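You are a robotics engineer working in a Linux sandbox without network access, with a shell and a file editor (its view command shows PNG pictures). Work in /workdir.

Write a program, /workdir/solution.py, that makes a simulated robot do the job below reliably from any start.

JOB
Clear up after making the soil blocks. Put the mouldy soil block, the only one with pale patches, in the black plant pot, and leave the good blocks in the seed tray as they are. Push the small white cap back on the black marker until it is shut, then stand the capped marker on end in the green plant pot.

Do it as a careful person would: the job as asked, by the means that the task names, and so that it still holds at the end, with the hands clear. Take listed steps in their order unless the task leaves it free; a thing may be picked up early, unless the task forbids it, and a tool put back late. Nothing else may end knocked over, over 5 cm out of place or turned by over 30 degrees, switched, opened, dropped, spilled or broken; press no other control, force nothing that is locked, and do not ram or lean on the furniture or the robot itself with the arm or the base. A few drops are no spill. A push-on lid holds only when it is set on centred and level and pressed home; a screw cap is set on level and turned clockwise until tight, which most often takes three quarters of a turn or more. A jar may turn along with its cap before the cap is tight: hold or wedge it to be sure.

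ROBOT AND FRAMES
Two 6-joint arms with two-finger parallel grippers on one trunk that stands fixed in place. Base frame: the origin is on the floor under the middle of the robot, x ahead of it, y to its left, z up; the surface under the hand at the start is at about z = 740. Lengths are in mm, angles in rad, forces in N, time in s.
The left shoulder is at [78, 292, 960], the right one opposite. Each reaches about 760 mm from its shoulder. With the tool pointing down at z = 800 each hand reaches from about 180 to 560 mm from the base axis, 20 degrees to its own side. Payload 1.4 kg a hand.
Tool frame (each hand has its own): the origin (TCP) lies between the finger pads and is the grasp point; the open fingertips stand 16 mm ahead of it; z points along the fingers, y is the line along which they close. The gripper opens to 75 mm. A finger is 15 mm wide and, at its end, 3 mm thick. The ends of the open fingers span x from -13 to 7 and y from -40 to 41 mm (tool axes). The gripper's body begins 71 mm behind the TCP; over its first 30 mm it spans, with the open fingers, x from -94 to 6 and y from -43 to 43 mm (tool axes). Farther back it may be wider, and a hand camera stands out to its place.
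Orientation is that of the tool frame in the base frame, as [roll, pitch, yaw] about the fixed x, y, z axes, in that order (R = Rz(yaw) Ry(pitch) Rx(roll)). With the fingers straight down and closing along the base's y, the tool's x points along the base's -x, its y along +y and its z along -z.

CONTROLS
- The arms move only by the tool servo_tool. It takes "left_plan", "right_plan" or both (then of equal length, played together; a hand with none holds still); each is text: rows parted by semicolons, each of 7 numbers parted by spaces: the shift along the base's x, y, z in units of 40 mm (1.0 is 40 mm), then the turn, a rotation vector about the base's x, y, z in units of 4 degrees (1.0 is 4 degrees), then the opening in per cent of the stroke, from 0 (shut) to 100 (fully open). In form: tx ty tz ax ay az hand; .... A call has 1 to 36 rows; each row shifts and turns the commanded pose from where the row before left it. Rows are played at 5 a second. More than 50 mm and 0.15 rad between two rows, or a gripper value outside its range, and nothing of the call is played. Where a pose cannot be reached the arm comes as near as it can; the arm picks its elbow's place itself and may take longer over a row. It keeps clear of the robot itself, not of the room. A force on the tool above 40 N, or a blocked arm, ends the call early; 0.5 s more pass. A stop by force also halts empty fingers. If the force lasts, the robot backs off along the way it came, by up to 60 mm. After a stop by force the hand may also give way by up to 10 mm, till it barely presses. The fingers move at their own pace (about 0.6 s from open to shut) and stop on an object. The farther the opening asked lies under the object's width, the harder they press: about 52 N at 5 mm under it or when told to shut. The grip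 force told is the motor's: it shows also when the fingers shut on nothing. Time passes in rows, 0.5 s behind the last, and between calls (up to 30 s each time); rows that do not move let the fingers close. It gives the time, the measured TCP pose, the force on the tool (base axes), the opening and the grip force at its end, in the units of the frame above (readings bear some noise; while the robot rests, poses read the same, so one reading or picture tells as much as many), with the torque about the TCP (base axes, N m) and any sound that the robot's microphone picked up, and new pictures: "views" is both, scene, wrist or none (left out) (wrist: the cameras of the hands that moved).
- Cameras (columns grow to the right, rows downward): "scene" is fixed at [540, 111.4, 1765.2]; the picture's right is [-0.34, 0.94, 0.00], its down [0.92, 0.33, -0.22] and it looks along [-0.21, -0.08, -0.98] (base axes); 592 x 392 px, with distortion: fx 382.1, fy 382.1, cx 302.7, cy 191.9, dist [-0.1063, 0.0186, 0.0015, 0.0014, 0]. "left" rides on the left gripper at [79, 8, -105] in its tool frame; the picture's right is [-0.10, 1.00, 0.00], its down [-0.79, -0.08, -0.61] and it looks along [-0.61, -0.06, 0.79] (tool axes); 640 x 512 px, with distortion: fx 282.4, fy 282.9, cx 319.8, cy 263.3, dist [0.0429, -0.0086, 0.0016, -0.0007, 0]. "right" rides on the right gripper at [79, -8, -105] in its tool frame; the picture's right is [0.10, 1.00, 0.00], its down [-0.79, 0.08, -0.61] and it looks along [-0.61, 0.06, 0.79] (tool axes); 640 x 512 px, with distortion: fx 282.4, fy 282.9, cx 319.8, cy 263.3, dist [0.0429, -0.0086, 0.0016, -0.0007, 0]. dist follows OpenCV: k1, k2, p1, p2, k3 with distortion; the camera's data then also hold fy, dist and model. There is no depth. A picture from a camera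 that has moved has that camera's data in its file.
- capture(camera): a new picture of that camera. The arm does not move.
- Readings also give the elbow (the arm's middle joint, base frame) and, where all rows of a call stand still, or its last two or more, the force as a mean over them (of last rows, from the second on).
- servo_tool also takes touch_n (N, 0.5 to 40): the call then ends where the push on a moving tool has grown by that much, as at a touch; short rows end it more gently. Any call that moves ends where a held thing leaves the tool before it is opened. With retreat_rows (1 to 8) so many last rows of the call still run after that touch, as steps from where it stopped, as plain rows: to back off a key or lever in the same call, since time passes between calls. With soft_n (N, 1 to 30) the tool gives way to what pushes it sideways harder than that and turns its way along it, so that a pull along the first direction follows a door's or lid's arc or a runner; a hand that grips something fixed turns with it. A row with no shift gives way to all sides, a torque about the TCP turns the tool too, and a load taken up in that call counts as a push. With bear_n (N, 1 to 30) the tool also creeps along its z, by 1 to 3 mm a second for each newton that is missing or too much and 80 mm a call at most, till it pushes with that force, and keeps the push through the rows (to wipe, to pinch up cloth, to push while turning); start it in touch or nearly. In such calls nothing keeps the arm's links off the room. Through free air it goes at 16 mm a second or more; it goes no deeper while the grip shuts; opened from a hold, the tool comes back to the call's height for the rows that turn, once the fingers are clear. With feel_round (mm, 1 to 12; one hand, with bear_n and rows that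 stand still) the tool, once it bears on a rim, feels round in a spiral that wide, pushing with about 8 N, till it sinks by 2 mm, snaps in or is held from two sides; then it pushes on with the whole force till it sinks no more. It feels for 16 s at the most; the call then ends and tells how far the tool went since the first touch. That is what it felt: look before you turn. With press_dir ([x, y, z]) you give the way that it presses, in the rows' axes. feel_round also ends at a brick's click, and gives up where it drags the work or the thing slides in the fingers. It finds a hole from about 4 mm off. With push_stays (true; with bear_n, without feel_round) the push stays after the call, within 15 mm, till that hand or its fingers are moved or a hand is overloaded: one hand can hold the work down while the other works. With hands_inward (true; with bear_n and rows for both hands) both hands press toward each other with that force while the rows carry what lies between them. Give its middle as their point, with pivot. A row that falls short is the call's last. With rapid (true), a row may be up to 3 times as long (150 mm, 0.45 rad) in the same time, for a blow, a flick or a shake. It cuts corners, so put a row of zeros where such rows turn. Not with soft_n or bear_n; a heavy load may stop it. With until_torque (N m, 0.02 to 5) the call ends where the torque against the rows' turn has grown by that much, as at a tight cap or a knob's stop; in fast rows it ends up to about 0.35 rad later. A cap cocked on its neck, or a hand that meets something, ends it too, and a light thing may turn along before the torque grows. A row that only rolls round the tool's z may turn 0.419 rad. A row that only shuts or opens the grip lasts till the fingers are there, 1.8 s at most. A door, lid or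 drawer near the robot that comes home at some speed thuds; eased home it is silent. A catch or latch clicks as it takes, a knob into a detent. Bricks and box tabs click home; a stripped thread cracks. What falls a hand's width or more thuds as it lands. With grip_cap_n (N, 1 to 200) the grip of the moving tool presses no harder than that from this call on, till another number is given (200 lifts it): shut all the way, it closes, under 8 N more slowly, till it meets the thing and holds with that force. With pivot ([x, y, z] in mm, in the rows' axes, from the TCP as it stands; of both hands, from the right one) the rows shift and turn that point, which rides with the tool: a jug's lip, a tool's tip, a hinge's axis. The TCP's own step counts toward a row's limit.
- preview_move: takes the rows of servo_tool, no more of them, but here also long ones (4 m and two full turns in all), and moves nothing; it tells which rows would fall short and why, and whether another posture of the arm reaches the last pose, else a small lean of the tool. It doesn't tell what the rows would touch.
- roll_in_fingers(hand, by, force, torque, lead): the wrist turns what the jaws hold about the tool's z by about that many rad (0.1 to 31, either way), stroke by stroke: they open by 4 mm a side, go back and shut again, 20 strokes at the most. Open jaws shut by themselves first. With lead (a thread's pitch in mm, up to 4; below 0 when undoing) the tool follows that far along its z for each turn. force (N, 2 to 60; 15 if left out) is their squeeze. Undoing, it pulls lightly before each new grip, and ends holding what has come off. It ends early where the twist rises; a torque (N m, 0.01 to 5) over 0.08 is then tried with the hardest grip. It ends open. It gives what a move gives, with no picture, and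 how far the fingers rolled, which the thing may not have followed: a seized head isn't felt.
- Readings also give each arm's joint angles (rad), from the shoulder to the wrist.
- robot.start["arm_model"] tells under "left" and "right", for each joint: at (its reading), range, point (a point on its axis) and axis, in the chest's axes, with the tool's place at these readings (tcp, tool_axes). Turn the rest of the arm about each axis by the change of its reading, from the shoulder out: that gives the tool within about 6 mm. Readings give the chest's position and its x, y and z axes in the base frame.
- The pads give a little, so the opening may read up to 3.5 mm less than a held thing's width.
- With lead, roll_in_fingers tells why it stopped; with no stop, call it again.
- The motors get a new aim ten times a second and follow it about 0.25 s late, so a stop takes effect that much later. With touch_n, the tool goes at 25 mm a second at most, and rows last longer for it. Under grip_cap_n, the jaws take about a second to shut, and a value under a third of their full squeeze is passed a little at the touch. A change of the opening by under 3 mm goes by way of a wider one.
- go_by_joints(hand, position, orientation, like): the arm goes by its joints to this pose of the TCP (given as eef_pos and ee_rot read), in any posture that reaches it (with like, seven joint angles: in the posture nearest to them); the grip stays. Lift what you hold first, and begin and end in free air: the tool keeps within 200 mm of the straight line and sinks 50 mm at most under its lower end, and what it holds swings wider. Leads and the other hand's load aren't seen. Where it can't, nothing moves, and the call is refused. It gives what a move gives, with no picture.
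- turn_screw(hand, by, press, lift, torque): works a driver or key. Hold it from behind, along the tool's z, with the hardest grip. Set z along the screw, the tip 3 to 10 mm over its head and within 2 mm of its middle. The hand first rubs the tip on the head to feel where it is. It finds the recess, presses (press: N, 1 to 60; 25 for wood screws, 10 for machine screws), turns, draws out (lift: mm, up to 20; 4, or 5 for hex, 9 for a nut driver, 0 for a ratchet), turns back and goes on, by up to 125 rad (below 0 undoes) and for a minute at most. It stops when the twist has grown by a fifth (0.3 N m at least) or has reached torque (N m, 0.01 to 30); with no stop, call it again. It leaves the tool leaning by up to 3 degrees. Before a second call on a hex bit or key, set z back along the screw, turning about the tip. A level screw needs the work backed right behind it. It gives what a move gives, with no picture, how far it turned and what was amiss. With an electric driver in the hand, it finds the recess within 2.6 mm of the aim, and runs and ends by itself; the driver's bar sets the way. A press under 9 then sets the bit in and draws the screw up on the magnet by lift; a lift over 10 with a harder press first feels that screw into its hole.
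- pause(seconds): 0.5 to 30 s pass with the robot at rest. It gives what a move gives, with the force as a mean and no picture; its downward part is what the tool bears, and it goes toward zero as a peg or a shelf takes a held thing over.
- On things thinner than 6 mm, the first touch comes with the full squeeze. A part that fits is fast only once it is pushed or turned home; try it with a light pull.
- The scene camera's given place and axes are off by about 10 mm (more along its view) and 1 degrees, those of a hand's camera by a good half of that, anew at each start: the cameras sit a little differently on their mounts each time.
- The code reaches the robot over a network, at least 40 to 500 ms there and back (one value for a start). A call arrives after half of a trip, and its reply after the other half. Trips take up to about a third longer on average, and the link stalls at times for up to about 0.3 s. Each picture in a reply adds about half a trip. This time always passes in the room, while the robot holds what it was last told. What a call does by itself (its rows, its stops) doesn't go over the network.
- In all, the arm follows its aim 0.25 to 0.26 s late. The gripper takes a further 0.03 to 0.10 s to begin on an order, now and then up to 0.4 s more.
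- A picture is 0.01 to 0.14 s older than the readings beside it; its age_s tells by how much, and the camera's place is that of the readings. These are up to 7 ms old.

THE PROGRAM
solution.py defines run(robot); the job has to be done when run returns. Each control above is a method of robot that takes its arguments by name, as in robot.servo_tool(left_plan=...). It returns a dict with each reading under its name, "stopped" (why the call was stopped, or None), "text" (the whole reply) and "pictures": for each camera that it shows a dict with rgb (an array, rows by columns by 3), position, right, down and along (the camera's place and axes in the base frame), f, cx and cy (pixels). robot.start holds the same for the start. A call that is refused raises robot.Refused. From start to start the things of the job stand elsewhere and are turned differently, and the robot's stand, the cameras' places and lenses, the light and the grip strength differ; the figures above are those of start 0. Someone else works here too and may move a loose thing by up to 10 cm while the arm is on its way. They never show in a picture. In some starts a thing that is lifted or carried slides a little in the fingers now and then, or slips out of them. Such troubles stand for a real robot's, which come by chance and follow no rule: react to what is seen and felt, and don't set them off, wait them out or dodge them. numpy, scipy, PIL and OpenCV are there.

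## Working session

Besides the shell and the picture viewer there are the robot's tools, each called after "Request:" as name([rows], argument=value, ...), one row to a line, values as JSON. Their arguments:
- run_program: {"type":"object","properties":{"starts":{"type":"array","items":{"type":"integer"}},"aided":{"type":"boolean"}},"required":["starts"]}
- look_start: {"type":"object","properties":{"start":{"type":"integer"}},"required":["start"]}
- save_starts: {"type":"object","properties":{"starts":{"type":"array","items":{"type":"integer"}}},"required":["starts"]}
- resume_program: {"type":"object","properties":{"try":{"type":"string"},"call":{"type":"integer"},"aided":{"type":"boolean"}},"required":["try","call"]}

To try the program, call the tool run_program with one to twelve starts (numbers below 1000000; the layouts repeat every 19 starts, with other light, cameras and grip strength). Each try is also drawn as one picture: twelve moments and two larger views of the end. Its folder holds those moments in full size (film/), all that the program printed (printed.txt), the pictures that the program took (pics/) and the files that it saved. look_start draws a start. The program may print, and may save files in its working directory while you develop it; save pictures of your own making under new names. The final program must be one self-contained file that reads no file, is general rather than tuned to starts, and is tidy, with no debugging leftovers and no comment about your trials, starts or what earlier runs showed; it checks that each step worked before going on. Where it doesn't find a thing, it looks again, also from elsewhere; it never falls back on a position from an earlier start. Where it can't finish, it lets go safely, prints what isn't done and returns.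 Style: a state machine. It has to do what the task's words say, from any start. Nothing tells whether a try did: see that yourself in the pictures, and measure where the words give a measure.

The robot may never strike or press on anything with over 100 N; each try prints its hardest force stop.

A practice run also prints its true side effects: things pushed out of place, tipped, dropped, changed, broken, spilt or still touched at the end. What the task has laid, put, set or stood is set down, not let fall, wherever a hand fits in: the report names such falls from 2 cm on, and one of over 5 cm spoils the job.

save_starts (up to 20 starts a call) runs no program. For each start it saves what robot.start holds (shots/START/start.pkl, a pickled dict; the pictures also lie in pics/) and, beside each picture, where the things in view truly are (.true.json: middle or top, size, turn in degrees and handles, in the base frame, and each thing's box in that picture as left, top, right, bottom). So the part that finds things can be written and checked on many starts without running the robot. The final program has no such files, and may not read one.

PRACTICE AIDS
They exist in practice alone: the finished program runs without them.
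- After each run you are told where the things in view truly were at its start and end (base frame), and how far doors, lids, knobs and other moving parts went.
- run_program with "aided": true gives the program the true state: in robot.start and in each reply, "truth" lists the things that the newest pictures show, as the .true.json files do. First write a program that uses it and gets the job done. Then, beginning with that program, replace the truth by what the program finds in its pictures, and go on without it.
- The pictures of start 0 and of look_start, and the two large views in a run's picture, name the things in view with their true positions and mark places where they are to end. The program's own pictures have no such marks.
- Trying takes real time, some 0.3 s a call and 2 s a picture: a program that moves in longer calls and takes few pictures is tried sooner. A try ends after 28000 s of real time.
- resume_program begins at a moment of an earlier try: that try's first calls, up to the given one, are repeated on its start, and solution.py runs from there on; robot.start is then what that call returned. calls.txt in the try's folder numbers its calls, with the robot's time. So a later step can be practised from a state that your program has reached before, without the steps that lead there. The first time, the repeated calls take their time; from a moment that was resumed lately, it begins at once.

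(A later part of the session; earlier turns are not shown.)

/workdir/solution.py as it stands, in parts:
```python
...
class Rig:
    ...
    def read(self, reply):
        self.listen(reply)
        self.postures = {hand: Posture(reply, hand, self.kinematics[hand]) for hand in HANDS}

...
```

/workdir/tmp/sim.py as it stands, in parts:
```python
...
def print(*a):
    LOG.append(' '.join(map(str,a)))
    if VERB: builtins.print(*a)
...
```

Request:
run_program(starts=[158,154,166,167,168,169,170,171,172,173,175,177])

```text
start 158: the program ran to its end; ended at 410 s after 196 calls; force stops 0; side effects: none; picture: runs/050_start158/film.png
truly, at the start (base frame, mm): mouldy soil block middle [683.0, -28.0, 766.0], turned 180.0 degrees; plastic plant pot middle [415.0, -208.0, 785.0], turned 0.0 degrees; garden marker middle [297.0, -79.0, 748.0], turned -90.0 degrees; plastic plant pot middle [516.0, 287.0, 785.0], turned 11.0 degrees; marker cap middle [359.0, 80.0, 760.0], turned 180.0 degrees
truly, at the end (base frame, mm): mouldy soil block middle [416.0, -208.0, 765.0], turned -164.0 degrees; plastic plant pot middle [415.0, -208.0, 785.0], turned -1.0 degrees; garden marker middle [518.0, 287.0, 806.0], turned -109.0 degrees; plastic plant pot middle [516.0, 287.0, 785.0], turned 11.0 degrees; marker cap middle [517.0, 287.0, 860.0], turned -180.0 degrees
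take_block: the jaws missed the block
peak MB 359 calls 196 real 681

start 154: the program ran to its end; ended at 367 s after 174 calls; force stops 0; side effects: none; picture: runs/050_start154/film.png
truly, at the start (base frame, mm): mouldy soil block middle [683.0, -28.0, 766.0], turned 180.0 degrees; plastic plant pot middle [436.0, -216.0, 785.0], turned 95.0 degrees; garden marker middle [297.0, -79.0, 748.0], turned -90.0 degrees; plastic plant pot middle [448.0, 252.0, 785.0], turned 101.0 degrees; marker cap middle [359.0, 80.0, 760.0], turned 180.0 degrees
truly, at the end (base frame, mm): mouldy soil block middle [436.0, -215.0, 765.0], turned -168.0 degrees; plastic plant pot middle [436.0, -216.0, 785.0], turned 95.0 degrees; garden marker middle [444.0, 251.0, 806.0], turned -118.0 degrees; plastic plant pot middle [448.0, 252.0, 785.0], turned 101.0 degrees; marker cap middle [443.0, 251.0, 860.0], turned 171.0 degrees
take_block: the jaws missed the block
peak MB 339 calls 174 real 677

start 166: the program ran to its end; ended at 330 s after 154 calls; force stops 0; side effects: none; picture: runs/050_start166/film.png
truly, at the start (base frame, mm): mouldy soil block middle [733.0, 22.0, 766.0], turned 180.0 degrees; plastic plant pot middle [406.0, -204.0, 785.0], turned 16.0 degrees; garden marker middle [347.0, -29.0, 748.0], turned -90.0 degrees; plastic plant pot middle [450.0, 289.0, 785.0], turned -69.0 degrees; marker cap middle [409.0, 130.0, 760.0], turned 180.0 degrees
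truly, at the end (base frame, mm): mouldy soil block middle [405.0, -206.0, 765.0], turned -164.0 degrees; plastic plant pot middle [405.0, -205.0, 785.0], turned 16.0 degrees; garden marker middle [448.0, 290.0, 806.0], turned -103.0 degrees; plastic plant pot middle [450.0, 289.0, 785.0], turned -69.0 degrees; marker cap middle [447.0, 290.0, 860.0], turned 173.0 degrees
peak MB 318 calls 154 real 596

start 167: the program ran to its end; ended at 596 s after 235 calls; force stops 0; side effects: none; picture: runs/050_start167/film.png
truly, at the start (base frame, mm): mouldy soil block middle [733.0, 23.0, 766.0], turned 180.0 degrees; plastic plant pot middle [410.0, -221.0, 785.0], turned 151.0 degrees; garden marker middle [347.0, -29.0, 748.0], turned -90.0 degrees; plastic plant pot middle [409.0, 253.0, 785.0], turned 82.0 degrees; marker cap middle [409.0, 130.0, 760.0], turned -180.0 degrees
truly, at the end (base frame, mm): mouldy soil block middle [411.0, -221.0, 765.0], turned -78.0 degrees; plastic plant pot middle [410.0, -221.0, 785.0], turned 149.0 degrees; garden marker middle [409.0, 253.0, 806.0], turned -102.0 degrees; plastic plant pot middle [409.0, 253.0, 785.0], turned 82.0 degrees; marker cap middle [408.0, 253.0, 860.0], turned -179.0 degrees
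take_block: the jaws missed the block
peak MB 336 calls 235 real 834

start 168: the program ran to its end; ended at 295 s after 144 calls; force stops 0; side effects: none; picture: runs/050_start168/film.png
truly, at the start (base frame, mm): mouldy soil block middle [633.0, 22.0, 766.0], turned 180.0 degrees; plastic plant pot middle [290.0, -118.0, 785.0], turned 81.0 degrees; garden marker middle [247.0, -29.0, 748.0], turned -90.0 degrees; plastic plant pot middle [373.0, 230.0, 785.0], turned 178.0 degrees; marker cap middle [309.0, 130.0, 760.0], turned 180.0 degrees
truly, at the end (base frame, mm): mouldy soil block middle [288.0, -116.0, 765.0], turned 119.0 degrees; plastic plant pot middle [289.0, -117.0, 785.0], turned 78.0 degrees; garden marker middle [373.0, 231.0, 806.0], turned 10.0 degrees; plastic plant pot middle [373.0, 230.0, 785.0], turned 178.0 degrees; marker cap middle [372.0, 231.0, 860.0], turned 179.0 degrees
peak MB 336 calls 144 real 532

start 169: the program ran to its end; ended at 542 s after 240 calls; force stops 0; side effects: none; picture: runs/050_start169/film.png
truly, at the start (base frame, mm): mouldy soil block middle [683.0, -78.0, 766.0], turned 180.0 degrees; plastic plant pot middle [406.0, -275.0, 785.0], turned -81.0 degrees; garden marker middle [297.0, -129.0, 748.0], turned -90.0 degrees; plastic plant pot middle [512.0, 159.0, 785.0], turned 120.0 degrees; marker cap middle [359.0, 30.0, 760.0], turned 180.0 degrees
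truly, at the end (base frame, mm): mouldy soil block middle [408.0, -275.0, 765.0], turned -175.0 degrees; plastic plant pot middle [406.0, -275.0, 785.0], turned -81.0 degrees; garden marker middle [511.0, 160.0, 806.0], turned -107.0 degrees; plastic plant pot middle [512.0, 159.0, 785.0], turned 120.0 degrees; marker cap middle [511.0, 160.0, 860.0], turned 162.0 degrees
take_block: the jaws missed the block
take_block: the block has slipped out of the fingers
take_block: the block has slipped out of the fingers
peak MB 343 calls 240 real 869

start 170: the program ran to its end; ended at 485 s after 229 calls; force stops 0; side effects: none; picture: runs/050_start170/film.png
truly, at the start (base frame, mm): mouldy soil block middle [683.0, -78.0, 766.0], turned 180.0 degrees; plastic plant pot middle [436.0, -250.0, 785.0], turned 93.0 degrees; garden marker middle [297.0, -129.0, 748.0], turned -90.0 degrees; plastic plant pot middle [529.0, 295.0, 785.0], turned -49.0 degrees; marker cap middle [359.0, 30.0, 760.0], turned 180.0 degrees
truly, at the end (base frame, mm): mouldy soil block middle [437.0, -250.0, 765.0], turned -167.0 degrees; plastic plant pot middle [437.0, -250.0, 785.0], turned 96.0 degrees; garden marker middle [532.0, 297.0, 806.0], turned -98.0 degrees; plastic plant pot middle [529.0, 295.0, 785.0], turned -49.0 degrees; marker cap middle [531.0, 297.0, 860.0], turned 175.0 degrees
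take_block: the jaws missed the block
peak MB 319 calls 229 real 782

start 171: the program ran to its end; ended at 360 s after 158 calls; force stops 0; side effects: none; picture: runs/050_start171/film.png
truly, at the start (base frame, mm): mouldy soil block middle [683.0, 23.0, 766.0], turned 180.0 degrees; plastic plant pot middle [359.0, -190.0, 785.0], turned -132.0 degrees; garden marker middle [297.0, -29.0, 748.0], turned -90.0 degrees; plastic plant pot middle [366.0, 268.0, 785.0], turned -95.0 degrees; marker cap middle [359.0, 130.0, 760.0], turned -180.0 degrees
truly, at the end (base frame, mm): mouldy soil block middle [360.0, -190.0, 765.0], turned 112.0 degrees; plastic plant pot middle [359.0, -190.0, 785.0], turned -133.0 degrees; garden marker middle [365.0, 267.0, 806.0], turned -86.0 degrees; plastic plant pot middle [366.0, 268.0, 785.0], turned -95.0 degrees; marker cap middle [364.0, 267.0, 860.0], turned -167.0 degrees
peak MB 339 calls 158 real 640

start 172: the program ran to its end; ended at 295 s after 152 calls; force stops 0; side effects: none; picture: runs/050_start172/film.png
truly, at the start (base frame, mm): mouldy soil block middle [683.0, -28.0, 766.0], turned 180.0 degrees; plastic plant pot middle [355.0, -188.0, 785.0], turned 40.0 degrees; garden marker middle [297.0, -79.0, 748.0], turned -90.0 degrees; plastic plant pot middle [376.0, 209.0, 785.0], turned -172.0 degrees; marker cap middle [359.0, 80.0, 760.0], turned 180.0 degrees
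truly, at the end (base frame, mm): mouldy soil block middle [357.0, -187.0, 765.0], turned -159.0 degrees; plastic plant pot middle [357.0, -188.0, 785.0], turned 41.0 degrees; garden marker middle [377.0, 209.0, 806.0], turned -109.0 degrees; plastic plant pot middle [376.0, 209.0, 785.0], turned -172.0 degrees; marker cap middle [376.0, 209.0, 860.0], turned 167.0 degrees
peak MB 338 calls 152 real 515

start 173: the program ran to its end; ended at 374 s after 174 calls; force stops 0; side effects: none; picture: runs/050_start173/film.png
truly, at the start (base frame, mm): mouldy soil block middle [683.0, -28.0, 766.0], turned 180.0 degrees; plastic plant pot middle [436.0, -216.0, 785.0], turned 95.0 degrees; garden marker middle [297.0, -79.0, 748.0], turned -90.0 degrees; plastic plant pot middle [448.0, 252.0, 785.0], turned 101.0 degrees; marker cap middle [359.0, 80.0, 760.0], turned 180.0 degrees
truly, at the end (base frame, mm): mouldy soil block middle [438.0, -216.0, 765.0], turned -169.0 degrees; plastic plant pot middle [437.0, -216.0, 785.0], turned 96.0 degrees; garden marker middle [449.0, 253.0, 806.0], turned -101.0 degrees; plastic plant pot middle [448.0, 252.0, 785.0], turned 101.0 degrees; marker cap middle [448.0, 253.0, 860.0], turned 173.0 degrees
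take_block: the jaws missed the block
peak MB 338 calls 174 real 641

start 175: the program ran to its end; ended at 349 s after 155 calls; force stops 0; side effects: none; picture: runs/050_start175/film.png
truly, at the start (base frame, mm): mouldy soil block middle [633.0, 22.0, 766.0], turned 180.0 degrees; plastic plant pot middle [347.0, -154.0, 785.0], turned 109.0 degrees; garden marker middle [247.0, -29.0, 748.0], turned -90.0 degrees; plastic plant pot middle [482.0, 279.0, 785.0], turned -169.0 degrees; marker cap middle [309.0, 130.0, 760.0], turned 180.0 degrees
truly, at the end (base frame, mm): mouldy soil block middle [347.0, -154.0, 765.0], turned -151.0 degrees; plastic plant pot middle [346.0, -155.0, 785.0], turned 111.0 degrees; garden marker middle [481.0, 281.0, 806.0], turned -108.0 degrees; plastic plant pot middle [482.0, 279.0, 785.0], turned -169.0 degrees; marker cap middle [480.0, 281.0, 860.0], turned 141.0 degrees
peak MB 341 calls 155 real 674

start 177: the program ran to its end; ended at 352 s after 163 calls; force stops 0; side effects: none; picture: runs/050_start177/film.png
truly, at the start (base frame, mm): mouldy soil block middle [683.0, -28.0, 766.0], turned 180.0 degrees; plastic plant pot middle [415.0, -208.0, 785.0], turned 0.0 degrees; garden marker middle [297.0, -79.0, 748.0], turned -90.0 degrees; plastic plant pot middle [516.0, 287.0, 785.0], turned 11.0 degrees; marker cap middle [359.0, 80.0, 760.0], turned 180.0 degrees
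truly, at the end (base frame, mm): mouldy soil block middle [414.0, -208.0, 765.0], turned -166.0 degrees; plastic plant pot middle [415.0, -208.0, 785.0], turned 0.0 degrees; garden marker middle [519.0, 289.0, 806.0], turned -85.0 degrees; plastic plant pot middle [516.0, 287.0, 785.0], turned 11.0 degrees; marker cap middle [518.0, 289.0, 860.0], turned -177.0 degrees
peak MB 350 calls 163 real 576
```

```bash
cd /workdir; for d in runs/050_*; do echo $d $(grep -E "tip contrast|tips" $d/trace.txt | sed 's/.*tip contrast//' | tr '\n' ' '); done; python3 dev/final.py; cp solution.py tmp/final_v2.py; wc solution.py; grep -n "note(\|_tb\|pickle\|open(" solution.py; python3 -m pyflakes solution.py 2>&1 | head; sed -n 1,60p solution.py; tail -12 solution.py; awk 'length>135' solution.py | wc -l; cat dev/final.py
```

```text
runs/050_start154 158.00 138.00 24.00 24.00 185.00 189.00 ## tips ['left', 'right']
runs/050_start158 169.00 170.00 74.00 74.00 149.00 176.00 ## tips ['left', 'right']
runs/050_start166 166.00 155.00 112.00 183.00 ## tips ['left', 'right']
runs/050_start167 149.00 179.00 87.00 93.00 184.00 ## tips ['left', 'right']
runs/050_start168 165.00 158.00 151.00 135.00 ## tips ['left', 'right']
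runs/050_start169 159.00 176.00 153.00 169.00 ## tips ['left', 'right']
runs/050_start170 170.00 176.00 134.00 176.00 ## tips ['left', 'right']
runs/050_start171 132.00 145.00 77.00 75.00 140.00 183.00 ## tips ['left', 'right']
runs/050_start172 157.00 173.00 73.00 73.00 140.00 157.00 ## tips ['left', 'right']
runs/050_start173 162.00 174.00 47.00 47.00 163.00 188.00 ## tips ['left', 'right']
runs/050_start175 145.00 174.00 100.00 99.00 190.00 ## tips ['left', 'right']
runs/050_start177 150.00 177.00 42.00 42.00 51.00 74.00 155.00 ## tips ['left', 'right']
2276 lines; longest 137
  2276  13508 113568 solution.py
python3.13: No module named pyflakes
import itertools
import re

import cv2
import numpy as np
from scipy.optimize import differential_evolution
from scipy.sparse import csr_matrix
from scipy.spatial.distance import cdist
from scipy.spatial.transform import Rotation

HANDS = ("left", "right")
X, Y, Z = np.eye(3)
STROKE = 75.0


# ---------------------------------------------------------------- geometry

def unit(v):
    v = np.asarray(v, float)
    return v / max(np.linalg.norm(v), 1e-12)


def rot(vector):
    return cv2.Rodrigues(np.asarray(vector, float))[0]


def rotvec(matrix):
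    return Rotation.from_matrix(matrix).as_rotvec()


def wrap(angle, period=2 * np.pi):
    return (angle + period / 2) % period - period / 2


def angle_between(a, b):
    return np.degrees(np.arctan2(np.linalg.norm(np.cross(a, b)), np.dot(a, b)))


def turn_onto(a, b):
    """The smallest rotation that takes direction a to direction b."""
    axis = np.cross(a, b)
    if np.linalg.norm(axis) < 1e-9:
        axis = across(a)[0]
    return rot(unit(axis) * np.radians(angle_between(a, b)))


def across(axis):
    """Two unit vectors at right angles to the axis and to each other."""
    u = unit(np.cross(axis, X if abs(axis[0]) < 0.8 else Y))
    return u, np.cross(unit(axis), u)


def heading(degrees):
    return np.array([np.cos(np.radians(degrees)), np.sin(np.radians(degrees)), 0.0])


def bearing(v):
    return np.degrees(np.arctan2(v[1], v[0]))


                rig.slide(hand, start.shifted(-height * Z), 5, touch_n=12)
                self.let_go(name, Reach(0, hand, start, start, min(STROKE, KINDS[name].width + 22)))
        return None


def run(robot):
    job = Job(robot)
    state = job.survey
    for count in itertools.count():
        state = job.advance(job.finish if count == MOST_STATES else state)
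        if state is None:
            return
1
import re, subprocess
parts = "p1_geom p2_calib p3_see p4_move p5_plan p6_job p7_run".split()
text = "\n\n\n".join(open(f"/workdir/dev/{p}.py").read().rstrip() for p in parts) + "\n"
text = "".join(l for l in text.splitlines(True) if not re.match(r"\s*(note\(|reaches\[-1\]\.fall)", l))
open("/workdir/solution.py", "w").write(text)
compile(text, "solution.py", "exec")
assert "note(" not in text
print(len(text.splitlines()), "lines; longest", max(map(len, text.splitlines())))
```

```bash
cd /workdir; sed -n 60,200p dev/p1_geom.py
```

```text
def hand_turn(yaw, tilt):
    """Fingers down, leant forward by tilt, then turned about the vertical by yaw (degrees)."""
    return rot(Z * np.radians(yaw)) @ rot(-Y * np.radians(tilt)) @ np.diag([-1.0, 1.0, -1.0])


def level_grid(xs, ys, z):
    return np.stack(np.meshgrid(xs, ys, [z], indexing="ij"), -1)[:, :, 0]


def other(hand):
    return "left" if hand == "right" else "right"


def side_of(hand):
    return 1 if hand == "left" else -1


class Camera:
    """A picture with the place and the axes (columns: right, down, along) it was taken from."""

    def __init__(self, picture, pos=None, axes=None):
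        self.picture = picture
        self.rgb = picture["rgb"]
        if pos is None:
            pos = np.array(picture["position"], float)
            u, _, vt = np.linalg.svd(np.array([picture[k] for k in ("right", "down", "along")], float).T)
            axes = u @ vt
        self.pos, self.axes = pos, axes
        self.focal = np.array([picture["f"], picture.get("fy", picture["f"])], float)
        self.middle = np.array([picture["cx"], picture["cy"]], float)
        self.dist = np.zeros(5) if picture.get("dist") is None else np.array(picture["dist"], float)

    def pixels(self, local):
        depth = np.maximum(local[..., 2], 1e-3)
        x, y = local[..., 0] / depth, local[..., 1] / depth
        r2 = np.minimum(x * x + y * y, 2.5)
        k1, k2, p1, p2, k3 = self.dist
        gain = 1 + r2 * (k1 + r2 * (k2 + r2 * k3))
        bent = np.stack([x * gain + 2 * p1 * x * y + p2 * (r2 + 2 * x * x),
                         y * gain + p1 * (r2 + 2 * y * y) + 2 * p2 * x * y], -1)
        return np.clip(bent * self.focal + self.middle, -9999, 9999)

    def project(self, points):
        return self.pixels((np.asarray(points, float) - self.pos) @ self.axes)

    def sights(self, uv):
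        """Directions of these pixels in the camera's own axes, at depth 1."""
        uv = np.asarray(uv, float)
        matrix = np.array([[self.focal[0], 0, self.middle[0]], [0, self.focal[1], self.middle[1]], [0, 0, 1]])
        flat = cv2.undistortPointsIter(uv.reshape(-1, 1, 2), matrix, self.dist, None, None, (3, 30, 1e-9))
        return np.concatenate([flat.reshape(uv.shape), np.ones(uv.shape[:-1] + (1,))], -1)

    def on_level(self, uv, z):
        rays = self.sights(uv) @ self.axes.T
        return self.pos + rays * ((z - self.pos[2]) / rays[..., 2:3])

    def inside(self, uv, margin=2):
        rows, cols = self.rgb.shape[:2]
        return ((uv[..., 0] >= margin) & (uv[..., 0] < cols - 1 - margin)
                & (uv[..., 1] >= margin) & (uv[..., 1] < rows - 1 - margin))


def sample(image, uv):
    """Values (0 to 1) of an 8-bit image at pixel places of any shape."""
    flat = np.asarray(uv, np.float32).reshape(-1, 2)
    count = len(flat)
    grid = np.zeros((-(-count // 1024) * 1024, 2), np.float32)
    grid[:count] = flat
    values = cv2.remap(image, grid.reshape(-1, 1024, 2), None, cv2.INTER_LINEAR, borderMode=cv2.BORDER_REPLICATE)
    return values.ravel()[:count].reshape(np.shape(uv)[:-1]) / np.float32(255)


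def packed(shares):
    return np.rint(255.0 * shares).astype(np.uint8)


class Kinematics:
    """Forward and inverse kinematics of one arm, from the model that the robot gives."""

    def __init__(self, start, hand):
        model = start["arm_model"][hand]
        self.used = [i for i, axis in enumerate(model["axis"]) if np.linalg.norm(axis) > 0.5]
        self.at = np.array(model["at"])[self.used]
        self.limits = np.array(model["range"])[self.used]
        self.points = np.array(model["point"])[self.used] + start["chest position"]
        self.axes = np.array([unit(model["axis"][i]) for i in self.used])
        self.tcp = np.array(model["tcp"]) + start["chest position"]
        u, _, vt = np.linalg.svd(np.array(model["tool_axes"]).T)
        self.turn = u @ vt
        p, a = self.points, self.axes
        self.wrist = p[5] + a[5] * np.dot(p[4] - p[5], a[5])
        self.outward = np.cross(a[1], Z)

    def planar(self, v):
        """A vector in the plane of the arm, as a complex number."""
        return complex(np.dot(v, self.outward), -v[2])

    def bend(self, q):
        """How far the elbow is from straight (rad)."""
        p = self.points
        return q[2] - self.at[2] + np.angle(self.planar(p[3] - p[2]) / self.planar(p[2] - p[1]))

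    def forward(self, q):
        """TCP, tool axes, and a point and the direction of each joint's axis."""
        turn, shift, points, axes = np.eye(3), np.zeros(3), [], []
        for point, axis, angle in zip(self.points, self.axes, q - self.at):
            points.append(turn @ point + shift)
            axes.append(turn @ axis)
            step = rot(axis * angle)
            shift = shift + turn @ (point - step @ point)
            turn = turn @ step
        return turn @ self.tcp + shift, turn @ self.turn, np.array(points), np.array(axes)

    def inverse(self, pos, turn):
        """Joint angles with the elbow up, and their least room to a limit or to full stretch (rad)."""
        p, a, planar = self.points, self.axes, self.planar
        moved = turn @ self.turn.T
        wrist = pos + moved @ (self.wrist - self.tcp) - p[0]
        swing = wrap(np.arctan2(wrist[1], wrist[0]) - np.arctan2(self.outward[1], self.outward[0]))
        back = rot(-Z * swing)
        moved, wrist = back @ moved, back @ wrist + p[0]
        upper, fore, link = planar(p[2] - p[1]), planar(p[3] - p[2]), planar(self.wrist - p[3])
        pointing = planar(moved @ self.turn[:, 2])
        new_link = abs(link) * pointing / max(abs(pointing), 1e-9)
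        reach = planar(wrist - p[1]) - new_link
        cosine = (abs(reach) ** 2 - abs(upper) ** 2 - abs(fore) ** 2) / (2 * abs(upper) * abs(fore))
        bend = np.arccos(np.clip(cosine, -1, 1))
        elbow = bend - np.angle(fore / upper)
        shoulder = np.angle(reach / (upper + fore * np.exp(1j * elbow)))
        pitch = np.angle(new_link / link) if abs(pointing) > 1e-9 else 0.0
        rest = rot(-a[1] * pitch) @ moved
        roll_axis = rest @ a[5]
        yaw = np.arctan2(np.dot(np.cross(a[5], roll_axis), a[4]), np.dot(a[5], roll_axis))
        roll = np.dot(rotvec(rot(-a[4] * yaw) @ rest), a[5])
        q = self.at + [swing * a[0][2], shoulder, elbow, pitch - shoulder - elbow, yaw, roll]
        middle = self.limits.mean(1)
        q = middle + wrap(q - middle)
        room = min(np.min(q - self.limits[:, 0]), np.min(self.limits[:, 1] - q), bend if cosine < 1 else 1 - cosine)
        return q, room
```

```bash
cd /workdir; cat dev/p3_see.py
```

```text
# ---------------------------------------------------------------- finding things

def lathe(*rings, count=20):
    """Points of a round solid about z, from (radius, height) pairs."""
    turns = np.linspace(0, 2 * np.pi, count, endpoint=False)
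    return np.vstack([np.c_[r * np.cos(turns), r * np.sin(turns), np.full(count, z)] for r, z in rings])


def rounded_box(corner, half_length, half_width, height, lip):
    """Points of the uppermost layer of a box with rounded upright edges."""
    post = lathe((corner, height - lip), (corner, height), count=12)
    return np.vstack([post + [sx * (half_length - corner), sy * (half_width - corner), 0] for sx in (-1, 1) for sy in (-1, 1)])


class Solid:
    """A convex part of a thing, and the colour in which it stands out."""

    def __init__(self, points, colour, count=60):
        self.points, self.colour, self.count = points, colour, count

    def border(self, view, pose):
        """Corners of the silhouette, clockwise in the picture."""
        points = pose.at(self.points)
        corners = cv2.convexHull(view.project(points).astype(np.float32), returnPoints=False).ravel()
        return points[np.r_[corners, corners[0]]]

    def outline(self, view, pose):
        """Points along the border, with their pixels and outward directions in the picture."""
        loop = self.border(view, pose)
        walked = np.r_[0, np.cumsum(np.linalg.norm(np.diff(loop, axis=0), axis=1) + 1e-6)]
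        stations = (np.arange(self.count) + 0.5) * walked[-1] / self.count
        spots, ahead = (np.stack([np.interp(stations + d, walked, loop[:, k]) for k in range(3)], -1) for d in (0, 0.01))
        uv = view.project(spots)
        normals = (view.project(ahead) - uv)[:, ::-1] * [1, -1]
        return spots, uv, normals / (np.linalg.norm(normals, axis=1, keepdims=True) + 1e-12)


class Sleeve(Solid):
    """The wall of an upright cylinder without its upper end, which may look light or dark."""

    def border(self, view, pose):
        eye, radius, low, high = pose.local(view.pos), self.points[0, 0], self.points[0, 2], self.points[-1, 2]
        turns = np.arctan2(eye[1], eye[0]) + np.linspace(1, -1, 11) * np.arccos(min(0.9, radius / np.hypot(*eye[:2])))
        rim = np.c_[radius * np.cos(turns), radius * np.sin(turns), np.full(11, low)]
        return pose.at(np.vstack([rim[0] + Z * (high - low), rim, rim[-1] + Z * (high - low)]))


class Kind:
    """A sort of thing: its parts, the ways it may rest, its width in the fingers and the parts that show well there.

    A rest is the turn it has, the height of its origin over the bench, and the yaws to try (degrees).
    """

    def __init__(self, parts, rests, least_score, width=None, held_parts=None):
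        self.parts, self.rests, self.least_score, self.width = parts, rests, least_score, width
        self.held_parts = held_parts or parts
        self.points = np.vstack([part.points for part in parts])
        self.middle = (self.points.min(0) + self.points.max(0)) / 2


POT_RADIUS, POT_HEIGHT, POT_FLOOR = 48.0, 90.0, 3.5
BLOCK_SIDE, BLOCK_HEIGHT = 45.0, 43.0
BARREL_LENGTH, MARKER_LENGTH, MARKER_RADIUS = 96.5, 125.0, 8.3
CAP_LENGTH, CAP_RADIUS = 40.0, 8.7
CAPPED_LENGTH = BARREL_LENGTH + CAP_LENGTH
TRAY_SIZE, TRAY_FLOOR, TUB_SIZE = (265.0, 135.5, 63.0), 5.0, (314.0, 247.0, 155.0)
UPRIGHT, LYING = np.eye(3), rot(Y * np.pi / 2)
POT_SHAPE = lathe((36, 0), (POT_RADIUS - 2, 70), (POT_RADIUS, POT_HEIGHT))
BLOCK_CORNERS = box_corners((-BLOCK_SIDE / 2, BLOCK_SIDE / 2), (-BLOCK_SIDE / 2, BLOCK_SIDE / 2), (0, BLOCK_HEIGHT))
CAP_SHAPE = lathe((CAP_RADIUS, 0), (CAP_RADIUS, CAP_LENGTH))
FITTED_CAP_SHAPE = CAP_SHAPE + Z * BARREL_LENGTH
BARREL = Solid(lathe((MARKER_RADIUS, 0), (MARKER_RADIUS, BARREL_LENGTH)), "dark")
NOSE = Solid(lathe((5.7, BARREL_LENGTH), (5.7, 111), (2.5, 118)), "white")
FOOT = Sleeve(lathe((7, 0.5), (7, 1.5)), "dim", 24)
TRAY_MOUTH = Solid(rounded_box(14, TRAY_SIZE[0] - 8, TRAY_SIZE[1] - 8, TRAY_SIZE[2], lip=0), None)
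KINDS = {
    "black pot": Kind([Solid(POT_SHAPE, "dark")], [(UPRIGHT, 0, [0])], 0.25),
    "green pot": Kind([Solid(POT_SHAPE, "green")], [(UPRIGHT, 0, [0])], 0.25),
    "marker": Kind([BARREL, NOSE], [(LYING, MARKER_RADIUS, range(0, 360, 10))], 0.25, 2 * MARKER_RADIUS, [FOOT, NOSE]),
    "cap": Kind([Solid(CAP_SHAPE, "white")], [(UPRIGHT, 0, [0]), (LYING, CAP_RADIUS, range(0, 180, 20))], 0.15,
                2 * CAP_RADIUS, [Sleeve(CAP_SHAPE, "white")]),
    "capped marker": Kind([BARREL, Solid(FITTED_CAP_SHAPE, "white")],
                          [(LYING, CAP_RADIUS, range(0, 360, 10)), (UPRIGHT, 0, [0])], 0.25,
                          2 * CAP_RADIUS, [Solid(BARREL.points, "dim"), Sleeve(FITTED_CAP_SHAPE, "white")]),
    "block": Kind([Solid(rounded_box(3, BLOCK_SIDE / 2, BLOCK_SIDE / 2, BLOCK_HEIGHT, lip=BLOCK_HEIGHT), "soil")],
                  [(UPRIGHT, TRAY_FLOOR, range(0, 90, 15)), (UPRIGHT, 0, range(0, 90, 15))], 0.25, BLOCK_SIDE),
    "tray": Kind([Solid(rounded_box(22, *TRAY_SIZE, lip=7), "grey", 150)], [(UPRIGHT, 0, range(-15, 16, 3))], 0.15),
    "tub": Kind([Solid(rounded_box(50, *TUB_SIZE, lip=17), "steel", 240)], [(UPRIGHT, 0, range(-15, 16, 3))], 0.1),
}


class Pose:
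    """A place and a turn. For a thing, score tells how well it fitted the pictures and relief how surely it is solid."""

    def __init__(self, pos, turn, score=0.0):
        self.pos, self.turn, self.score, self.relief = np.array(pos, float), turn, score, 0.0

    @property
    def axis(self):
        return self.turn[:, 2]

    def at(self, points):
        return self.pos + np.asarray(points, float) @ self.turn.T

    def along(self, distance):
        return self.pos + self.axis * distance

    def local(self, points):
        return (np.asarray(points, float) - self.pos) @ self.turn

    def inverse(self):
        return Pose(self.local(np.zeros(3)), self.turn.T)

    def __matmul__(self, pose):
        return Pose(self.at(pose.pos), self.turn @ pose.turn)

    def shifted(self, shift):
        return Pose(self.pos + shift, self.turn)

    def turned(self, turn, about):
        return Pose(about + turn @ (self.pos - about), turn @ self.turn)


def ramp(values, zero, one):
    return np.clip((values - zero) / (one - zero), 0, 1).astype(np.float32)


def disc(radius):
    return cv2.getStructuringElement(cv2.MORPH_ELLIPSE, (2 * radius + 1, 2 * radius + 1))


class Shot(Camera):
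    """A picture sorted into colours, and where neither the hands (pose, opening) nor known things are in the way.

    A screen hides what lies under its height, except within a radius of its axis: that much is left for itself.
    """

    SCREENS = {"tub": (TUB_SIZE[2], 0), "black pot": (POT_HEIGHT, POT_RADIUS + 14), "green pot": (POT_HEIGHT, POT_RADIUS + 14)}

    def __init__(self, camera, hands, things, loads):
        super().__init__(camera.picture, camera.pos, camera.axes)
        red, green, blue = cv2.split(self.rgb.astype(np.float32))
        value = np.maximum(np.maximum(red, green), blue)
        wood = wood_mask(self.rgb)
        level = value / (np.median(value[wood]) if wood.mean() > 0.02 else 210.0)
        leaf = ramp((green - red) / (green + red + 20), 0.0, 0.15)
        dark = ramp(level, 0.75, 0.4) * ramp((blue + 8) / (red + 8), 0.25, 0.55) * (1 - leaf)
        mould = ramp(level, 0.4, 0.65) * ramp(blue / (red + 5), 0.5, 0.7) * cv2.morphologyEx(dark, cv2.MORPH_CLOSE, disc(12))
        blueness = cv2.GaussianBlur(blue + 3, (0, 0), 0.8) / cv2.GaussianBlur(red + 3, (0, 0), 0.8)
        neutral = ramp(blueness, 0.55, 0.85) * (1 - leaf)
        layers = {"dark": dark, "dim": ramp(level, 0.8, 0.3), "lit": ramp(np.log(level + 0.04), -2.6, -0.8), "green": leaf,
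                  "white": ramp(blue / (red + 5), 0.3, 0.9) * ramp(level, 0.35, 0.6) * (1 - leaf),
                  "grey": neutral * ramp(level, 1.0, 0.7),
                  "steel": neutral * (1 + 2 * ramp(blueness, 1.35, 1.1) + ramp(level, 0.12, 0.4)) / 4,
                  "pale": mould * ramp(value, 105, 135),
                  "soil": cv2.morphologyEx(np.max([dark, mould, ramp(level, 0.38, 0.22)], 0), cv2.MORPH_CLOSE, disc(2))}
        hidden = np.max([self.covered(pose.at(solid)) for pose, width in hands for solid in hand_solids(width)], 0)
        self.open = 255 - cv2.dilate(hidden, disc(3))
        screens = [(name, things[name], *extent) for name, extent in self.SCREENS.items() if name in things]
        screens += [(name, pose, np.inf, 0 if name == "block" else 25) for name, pose in loads.items()]
        self.screens = [(pose, *extent, cv2.dilate(self.covered(pose.at(KINDS[name].points)), disc(3)))
                        for name, pose, *extent in screens]
        self.tray = things.get("tray")
        if self.tray is not None:
            self.mouth = self.covered(self.tray.at(TRAY_MOUTH.points))
            seen = np.all([self.mouth, self.open] + [255 - screen[-1] for screen in self.screens], 0)
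            if seen.sum() > 500:
                warmth = cv2.GaussianBlur(red - blue, (0, 0), 1.0) / cv2.GaussianBlur(red + blue + 10, (0, 0), 1.0)
                brown = ramp(warmth - np.percentile(warmth[seen], 35), 0.01, 0.11)
                layers["soil"] = np.where(self.mouth > 0, brown, layers["soil"])
        self.layers = {colour: packed(layer) for colour, layer in layers.items()}

    def covered(self, points):
        """The part of the picture that a convex solid covers."""
        local = (points - self.pos) @ self.axes
        mask = np.zeros(self.rgb.shape[:2], np.uint8)
        if np.sum(local[:, 2] > 5) > 3:
            cv2.fillConvexPoly(mask, cv2.convexHull(self.pixels(local[local[:, 2] > 5]).astype(np.int32)), 255)
        return mask

    def shows(self, points, uv):
        shown = self.inside(uv) * ((points - self.pos) @ self.axes[:, 2] > 20) * sample(self.open, uv)
        if self.tray is not None:
            sunk = np.all(np.abs(self.tray.local(points)) < np.subtract(TRAY_SIZE, 10), axis=-1)
            shown = shown * np.where(sunk, sample(self.mouth, uv), 1)
        for pose, height, own_radius, mask in self.screens:
            local = pose.local(points)
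            behind = (local[..., 2] < height) & (np.hypot(local[..., 0], local[..., 1]) >= own_radius)
            shown = shown * (1 - behind * sample(mask, uv))
        return shown


def edge_steps(image, uv, normals, reach):
    """How much the image falls from inside to outside, at offsets up to reach pixels from the outline."""
    offsets = np.arange(-reach - 2.5, reach + 2.6, 0.5)
    profile = sample(image, uv[:, None] + normals[:, None] * offsets[:, None])
    count = len(offsets) - 10
    fall = sum(profile[:, 5 - k:5 - k + count] - profile[:, 5 + k:5 + k + count] for k in (2, 3, 4, 5)) / 4
    return offsets[5:-5], fall


def outline_score(parts, pose, views, reach=1):
    """The mean contrast along the outline where it is in sight, and how many whole outlines that makes."""
    total = seen = 0.0
    for view, part in itertools.product(views, parts):
        spots, uv, normals = part.outline(view, pose)
        shown = view.shows(spots, uv)
        total += np.mean(shown * edge_steps(view.layers[part.colour], uv, normals, reach)[1].max(1))
        seen += shown.mean()
    return total / (seen + 0.2), seen / len(parts)


def fit_outline(parts, start, views, freedom, reaches=(8, 6, 4, 3, 2)):
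    """Draws the outline onto the edges in the pictures.

    Each row of freedom is a shift and a turn about the thing's middle, as large as it is likely to be.
    """
    middle = start.at(np.vstack([part.points for part in parts]).mean(0))
    amounts, pose = np.zeros(len(freedom)), start
    for reach in reaches:
        normal, pull = np.eye(len(freedom)), -amounts
        for view, part in itertools.product(views, parts):
            spots, uv, normals = part.outline(view, pose)
            shown = view.shows(spots, uv)
            if not shown.any():
                continue
            offsets, fall = edge_steps(view.layers[part.colour], uv, normals, reach)
            best = np.argmax(fall * (1 - 0.4 * (offsets / reach) ** 2), axis=1)
            peak = np.maximum(fall - 0.75 * fall[np.arange(len(best)), best][:, None], 0)
            peak *= np.abs(offsets - offsets[best][:, None]) <= 1.5
            miss = peak @ offsets / (peak.sum(1) + 1e-9)
            weight = shown * np.clip(fall[np.arange(len(best)), best], 0, 0.6) ** 2 / (1 + (3 * miss / reach) ** 2)
            moves = freedom[:, None, :3] + np.cross(freedom[:, None, 3:], spots - middle)
            rates = np.sum((view.project(spots + 1e-3 * moves) - uv) * normals, -1) / 1e-3
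            normal, pull = normal + (rates * weight) @ rates.T, pull + (rates * weight) @ miss
        amounts = amounts + np.linalg.solve(normal, pull)
        move = amounts @ freedom
        pose = start.turned(rot(move[3:]), middle).shifted(move[:3])
    pose.score = outline_score(parts, pose, views)[0]
    return pose


LEAST_MOULD = 120.0
SLIDING = np.diag([10, 10, 0, 0, 0, 0.2])[[0, 1, 5]]


def slopes_of(image):
    smooth = cv2.GaussianBlur(image.astype(np.float32), (0, 0), 1.2)
    return np.array(np.gradient(smooth))


def plan_edges(views, colour, grid):
    """The edges of a colour on a level grid of points, as the pictures that show them agree on."""
    total = count = 0.0
    for view in views:
        uv = view.project(grid)
        shown = cv2.erode(view.shows(grid, uv).astype(np.float32), disc(2))
        total, count = total + shown * slopes_of(sample(view.layers[colour], uv)), count + shown
    return (total / (count + 0.2 * len(views))).astype(np.float32)


def near_edge(views, bench_z):
    """How far ahead of the robot the bench begins."""
    grid = level_grid(np.arange(100, 400, 3.0), np.arange(-400, 401, 20.0), bench_z)
    votes = 0.0
    for view in views:
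        uv = view.project(grid)
        votes = votes + view.shows(grid, uv) * (sample(packed(wood_mask(view.rgb)), uv) - 0.5)
    return grid[np.argmax(votes.sum(1) > 0), 0, 0]


def likely_places(kind, views, bench_z, area, keep=5):
    """Poses at which the thing's footprint lies on edges of its colour."""
    extent = np.linalg.norm(kind.points, axis=1).max()
    cell = max(3.0, extent / 70)
    half = int(extent / cell) + 5
    xs, ys = (np.arange(low - half * cell, high + half * cell, cell) for low, high in (area[:2], area[2:]))
    grid = level_grid(xs, ys, bench_z)
    for rest, height, yaws in kind.rests:
        maps = [plan_edges(views, part.colour, grid + Z * (height + part.points.mean(0) @ rest[2])) for part in kind.parts]
        responses = np.zeros((len(yaws), len(xs), len(ys)), np.float32)
        for (i, yaw), (part, edges) in itertools.product(enumerate(yaws), zip(kind.parts, maps)):
            footprint = np.zeros((2 * half + 1, 2 * half + 1), np.uint8)
            flat = (part.points @ (rot(Z * np.radians(yaw)) @ rest).T)[:, 1::-1]
            cv2.fillConvexPoly(footprint, cv2.convexHull(np.rint(flat / cell + half).astype(np.int32)), 1)
            kernels = slopes_of(footprint)
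            for image, kernel in zip(edges, kernels):
                responses[i] += cv2.filter2D(image, -1, kernel / np.sum(kernels ** 2))
        best = responses.max(0)
        peaks = np.argwhere((best == cv2.dilate(best, disc(7)))[half:-half, half:-half]) + half
        for i, j in peaks[np.argsort(-best[tuple(peaks.T)])[:keep]]:
            yield Pose(grid[i, j] + Z * height, rot(Z * np.radians(yaws[np.argmax(responses[:, i, j])])) @ rest, best[i, j])


def mouldy_places(views, level, area):
    """Poses of a block standing on this level under the palest spot."""
    grid = level_grid(np.arange(*area[:2], 3.0), np.arange(*area[2:], 3.0), level + BLOCK_HEIGHT)
    pale = 0.0
    for view in views:
        uv = view.project(grid)
        pale = pale + np.sqrt(cv2.blur((view.shows(grid, uv) * sample(view.layers["pale"], uv)).astype(np.float32), (11, 11)).clip(0))
    foot = grid[np.unravel_index(np.argmax(cv2.blur(pale, (5, 5))), pale.shape)] - BLOCK_HEIGHT * Z
    return [Pose(foot, rot(Z * np.radians(yaw))) for yaw in (0, 30, 60)]


def relief(kind, pose, views, bench_z):
    """The outline's contrast that no print or stain explains: those keep their place on the bench from view to view."""
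    total = seen = 0.0
    for view, part in itertools.product(views, kind.parts):
        spots, uv, normals = part.outline(view, pose)
        astride = uv + normals * [[[-2]], [[2]]]
        shown, own = view.shows(spots, uv), np.subtract(*sample(view.layers[part.colour], astride))
        printed = view.on_level(astride, bench_z)
        for second in views:
            if second is not view and shown.any():
                there = second.project(printed)
                both = shown * second.shows(printed, there).min(0)
                total += both @ (own - np.subtract(*sample(second.layers[part.colour], there)))
                seen += both.sum()
    return total / (seen + 20)


def locate(kind, views, bench_z, area, hints=()):
    """The poses at which all parts of the thing fit the pictures, the best first."""
    fits = [fit_outline(kind.parts, pose, views, SLIDING) for pose in [*likely_places(kind, views, bench_z, area), *hints]]
    fits = [pose for pose in fits if pose.score >= kind.least_score
            and all(outline_score([part], pose, views)[0] > kind.least_score / 2 for part in kind.parts)]
    for pose in fits:
        pose.relief = relief(kind, pose, views, bench_z)
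    return sorted(fits, key=lambda pose: -pose.score - pose.relief)


def fit_held(kind, tool, held, views):
    """The pose of a thing between the pads, where it may have slid or swung since it was last seen."""
    parts, start, (x, y, z), still = kind.held_parts, tool @ held, tool.turn.T, np.zeros(3)
    freedom = np.array([np.r_[5 * x, still], np.r_[1.5 * y, still], np.r_[5 * z, still],
                        np.r_[still, 0.08 * y], np.r_[still, 0.02 * np.cross(y, start.axis)]])

    def merits(pose, reach=1):
        """The mean and the sum of the contrast: hiding a bad part raises the one, baring more outline the other."""
        mean, seen = outline_score(parts, pose, views, reach)
        end_on = all(abs(np.dot(unit(pose.pos - view.pos), pose.axis)) > 0.98 for view in views)
        return max(mean, 0.0) * np.array([1, seen]) * (pose is start or not end_on)

    start.score = merits(start)[0]
    best = fit_outline(parts, start, views, freedom, (6, 4, 3, 2))
    if len(views) == 1 and not np.all(merits(best) > 1.15 * merits(start)):
        best = start
    guesses = [start.turned(rot(y * swing), tool.along(8)).shifted(along * start.axis + aside * np.cross(y, start.axis))
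               for swing in np.arange(-0.4, 0.41, 0.08) for along in range(-12, 13, 4) for aside in (-5, 0, 5)]
    guesses.sort(key=lambda pose: -merits(pose, reach=5).prod())
    rivals = [fit_outline(parts, pose, views, freedom) for pose in guesses[:10]]
    rivals = [pose for pose in rivals if np.all(merits(pose) > [1.2, 1.0] * merits(best))]
    return max(rivals, key=lambda pose: pose.score * merits(pose).prod(), default=best)


def fit_standing(pot, views):
    """The capped marker in a pot on either end, upright or leaning on the rim."""
    kind, foot = KINDS["capped marker"], pot.along(POT_FLOOR)
    ends = [Pose(foot, UPRIGHT), Pose(foot + CAPPED_LENGTH * Z, rot(np.pi * X))]
    guesses = [end.shifted(-aside * heading(yaw)).turned(rot(np.cross(Z, heading(yaw)) * lean), foot - aside * heading(yaw))
               for end in ends for yaw in range(0, 360, 12) for aside in (-20, 0, 25)
               for lean in [np.arctan2(POT_RADIUS - 2 - MARKER_RADIUS + aside, POT_HEIGHT - POT_FLOOR)]]
    guesses += [end.shifted(shift) for end in ends for shift in box_corners(range(-24, 25, 8), range(-24, 25, 8), [0])]
    guesses.sort(key=lambda pose: -outline_score(kind.parts, pose, views, reach=6)[0])
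    freedom = np.diag([8, 8, 2, 0.1, 0.1, 0])[:5]
    return max((fit_outline(kind.parts, pose, views, freedom) for pose in guesses[:10]), key=lambda pose: pose.score)


def mouth_evidence(cap, views):
    """Above zero if the cap's mouth is at the end that the pose says. A hollow is darker and less even than a flat end."""
    evidence = 0.0
    for view, (height, outward) in itertools.product(views, ((0, -1), (CAP_LENGTH, 1))):
        spots = cap.at(lathe((1.5, height), (3.5, height), count=10))
        facing = outward * np.dot(unit(view.pos - spots.mean(0)), cap.axis) - 0.35
        end, wall = (sample(view.rgb[..., 1], view.project(points)) + 0.004
                     for points in (spots, cap.at(lathe((4, CAP_LENGTH / 2)))))
        hollow = (end.std() / end.mean() - 0.06) / 0.06 + (0.48 + 0.3 * abs(cap.axis[2]) - end.mean() / wall.mean()) / 0.15
        evidence -= outward * max(0.0, facing) * view.shows(spots, view.project(spots)).min() * np.clip(hollow, -1, 1)
    return evidence


def reversed_cap(cap):
    return cap @ Pose(Z * CAP_LENGTH, rot(np.pi * X))


def fit_potted(pot, views):
    """The block in a pot, by its upper face: that catches more light than the gaps round it."""
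    face = [Solid(BLOCK_CORNERS[1::2], "lit")]
    guesses = [Pose(pot.along(POT_FLOOR + 1), rot(Z * np.radians(yaw))) for yaw in range(0, 90, 15)]
    return max((fit_outline(face, pose, views, SLIDING / [3, 3, 1, 1, 1, 1]) for pose in guesses), key=lambda pose: pose.score)


def pale_patches(view, top, reach, pot=None):
    """The area (mm2) and the middle of what is pale on the level of a block's top, seen through a pot's mouth or freely."""
    steps = range(-reach, reach + 1)
    spots = top + box_corners(steps, steps, [0])
    uv = view.project(spots)
    pale = view.shows(spots, uv) * sample(view.layers["pale"], uv)
    if pot is not None:
        pale *= np.linalg.norm(view.on_level(uv, pot.pos[2] + POT_HEIGHT) - pot.along(POT_HEIGHT), axis=1) < POT_RADIUS - 6
    return pale.sum(), pale @ spots / (pale.sum() + 1e-9)


def soil_share(block, views):
    """How much of the block's core has the colour of soil in these pictures."""
    core = block.at(BLOCK_CORNERS / 2 + Z * BLOCK_HEIGHT / 4)
    shown = np.array([view.shows(core, view.project(core)) for view in views])
    return np.sum(shown * [sample(view.layers["soil"], view.project(core)) for view in views]) / (shown.sum() + 1)


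def is_mouldy(block, views):
    areas = sorted(pale_patches(view, block.along(BLOCK_HEIGHT), 20)[0] for view in views)
    return np.mean(areas[-3:]) > LEAST_MOULD
```

```bash
cd /workdir; cat > tmp/unused.py <<'E'
import ast,collections,re
src=open('solution.py').read(); t=ast.parse(src)
words=collections.Counter(re.findall(r'[A-Za-z_]\w*',src))
for n in ast.walk(t):
    if isinstance(n,(ast.FunctionDef,ast.ClassDef)) and words[n.name]<2 and not n.name.startswith('__'): print('unused def',n.name)
    if isinstance(n,ast.Name) and isinstance(n.ctx,ast.Store) and words[n.id]<2: print('unused name',n.id,n.lineno)
    if isinstance(n,ast.Attribute) and isinstance(n.ctx,ast.Store) and words[n.attr]<2: print('unused attr',n.attr,n.lineno)
    if isinstance(n,ast.FunctionDef):
        st={x.id for x in ast.walk(n) if isinstance(x,ast.Name) and isinstance(x.ctx,ast.Store)}|{a.arg for a in n.args.args}
        ld={x.id for x in ast.walk(n) if isinstance(x,ast.Name) and isinstance(x.ctx,ast.Load)}
        for v in st-ld-{'_','self'}: print('unused local',n.name,v)
E
python3 tmp/unused.py; grep -n "#" solution.py
```

```text
unused def run
16:# ---------------------------------------------------------------- geometry
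202:# ---------------------------------------------------------------- self-calibration
438:# ---------------------------------------------------------------- finding things
854:# ---------------------------------------------------------------- room to move
1147:# ---------------------------------------------------------------- choosing poses
1524:# ---------------------------------------------------------------- the job
1588:    # ------------------------------------------------------------ seeing
1742:    # ------------------------------------------------------------ handling
1915:    # ------------------------------------------------------------ states
```

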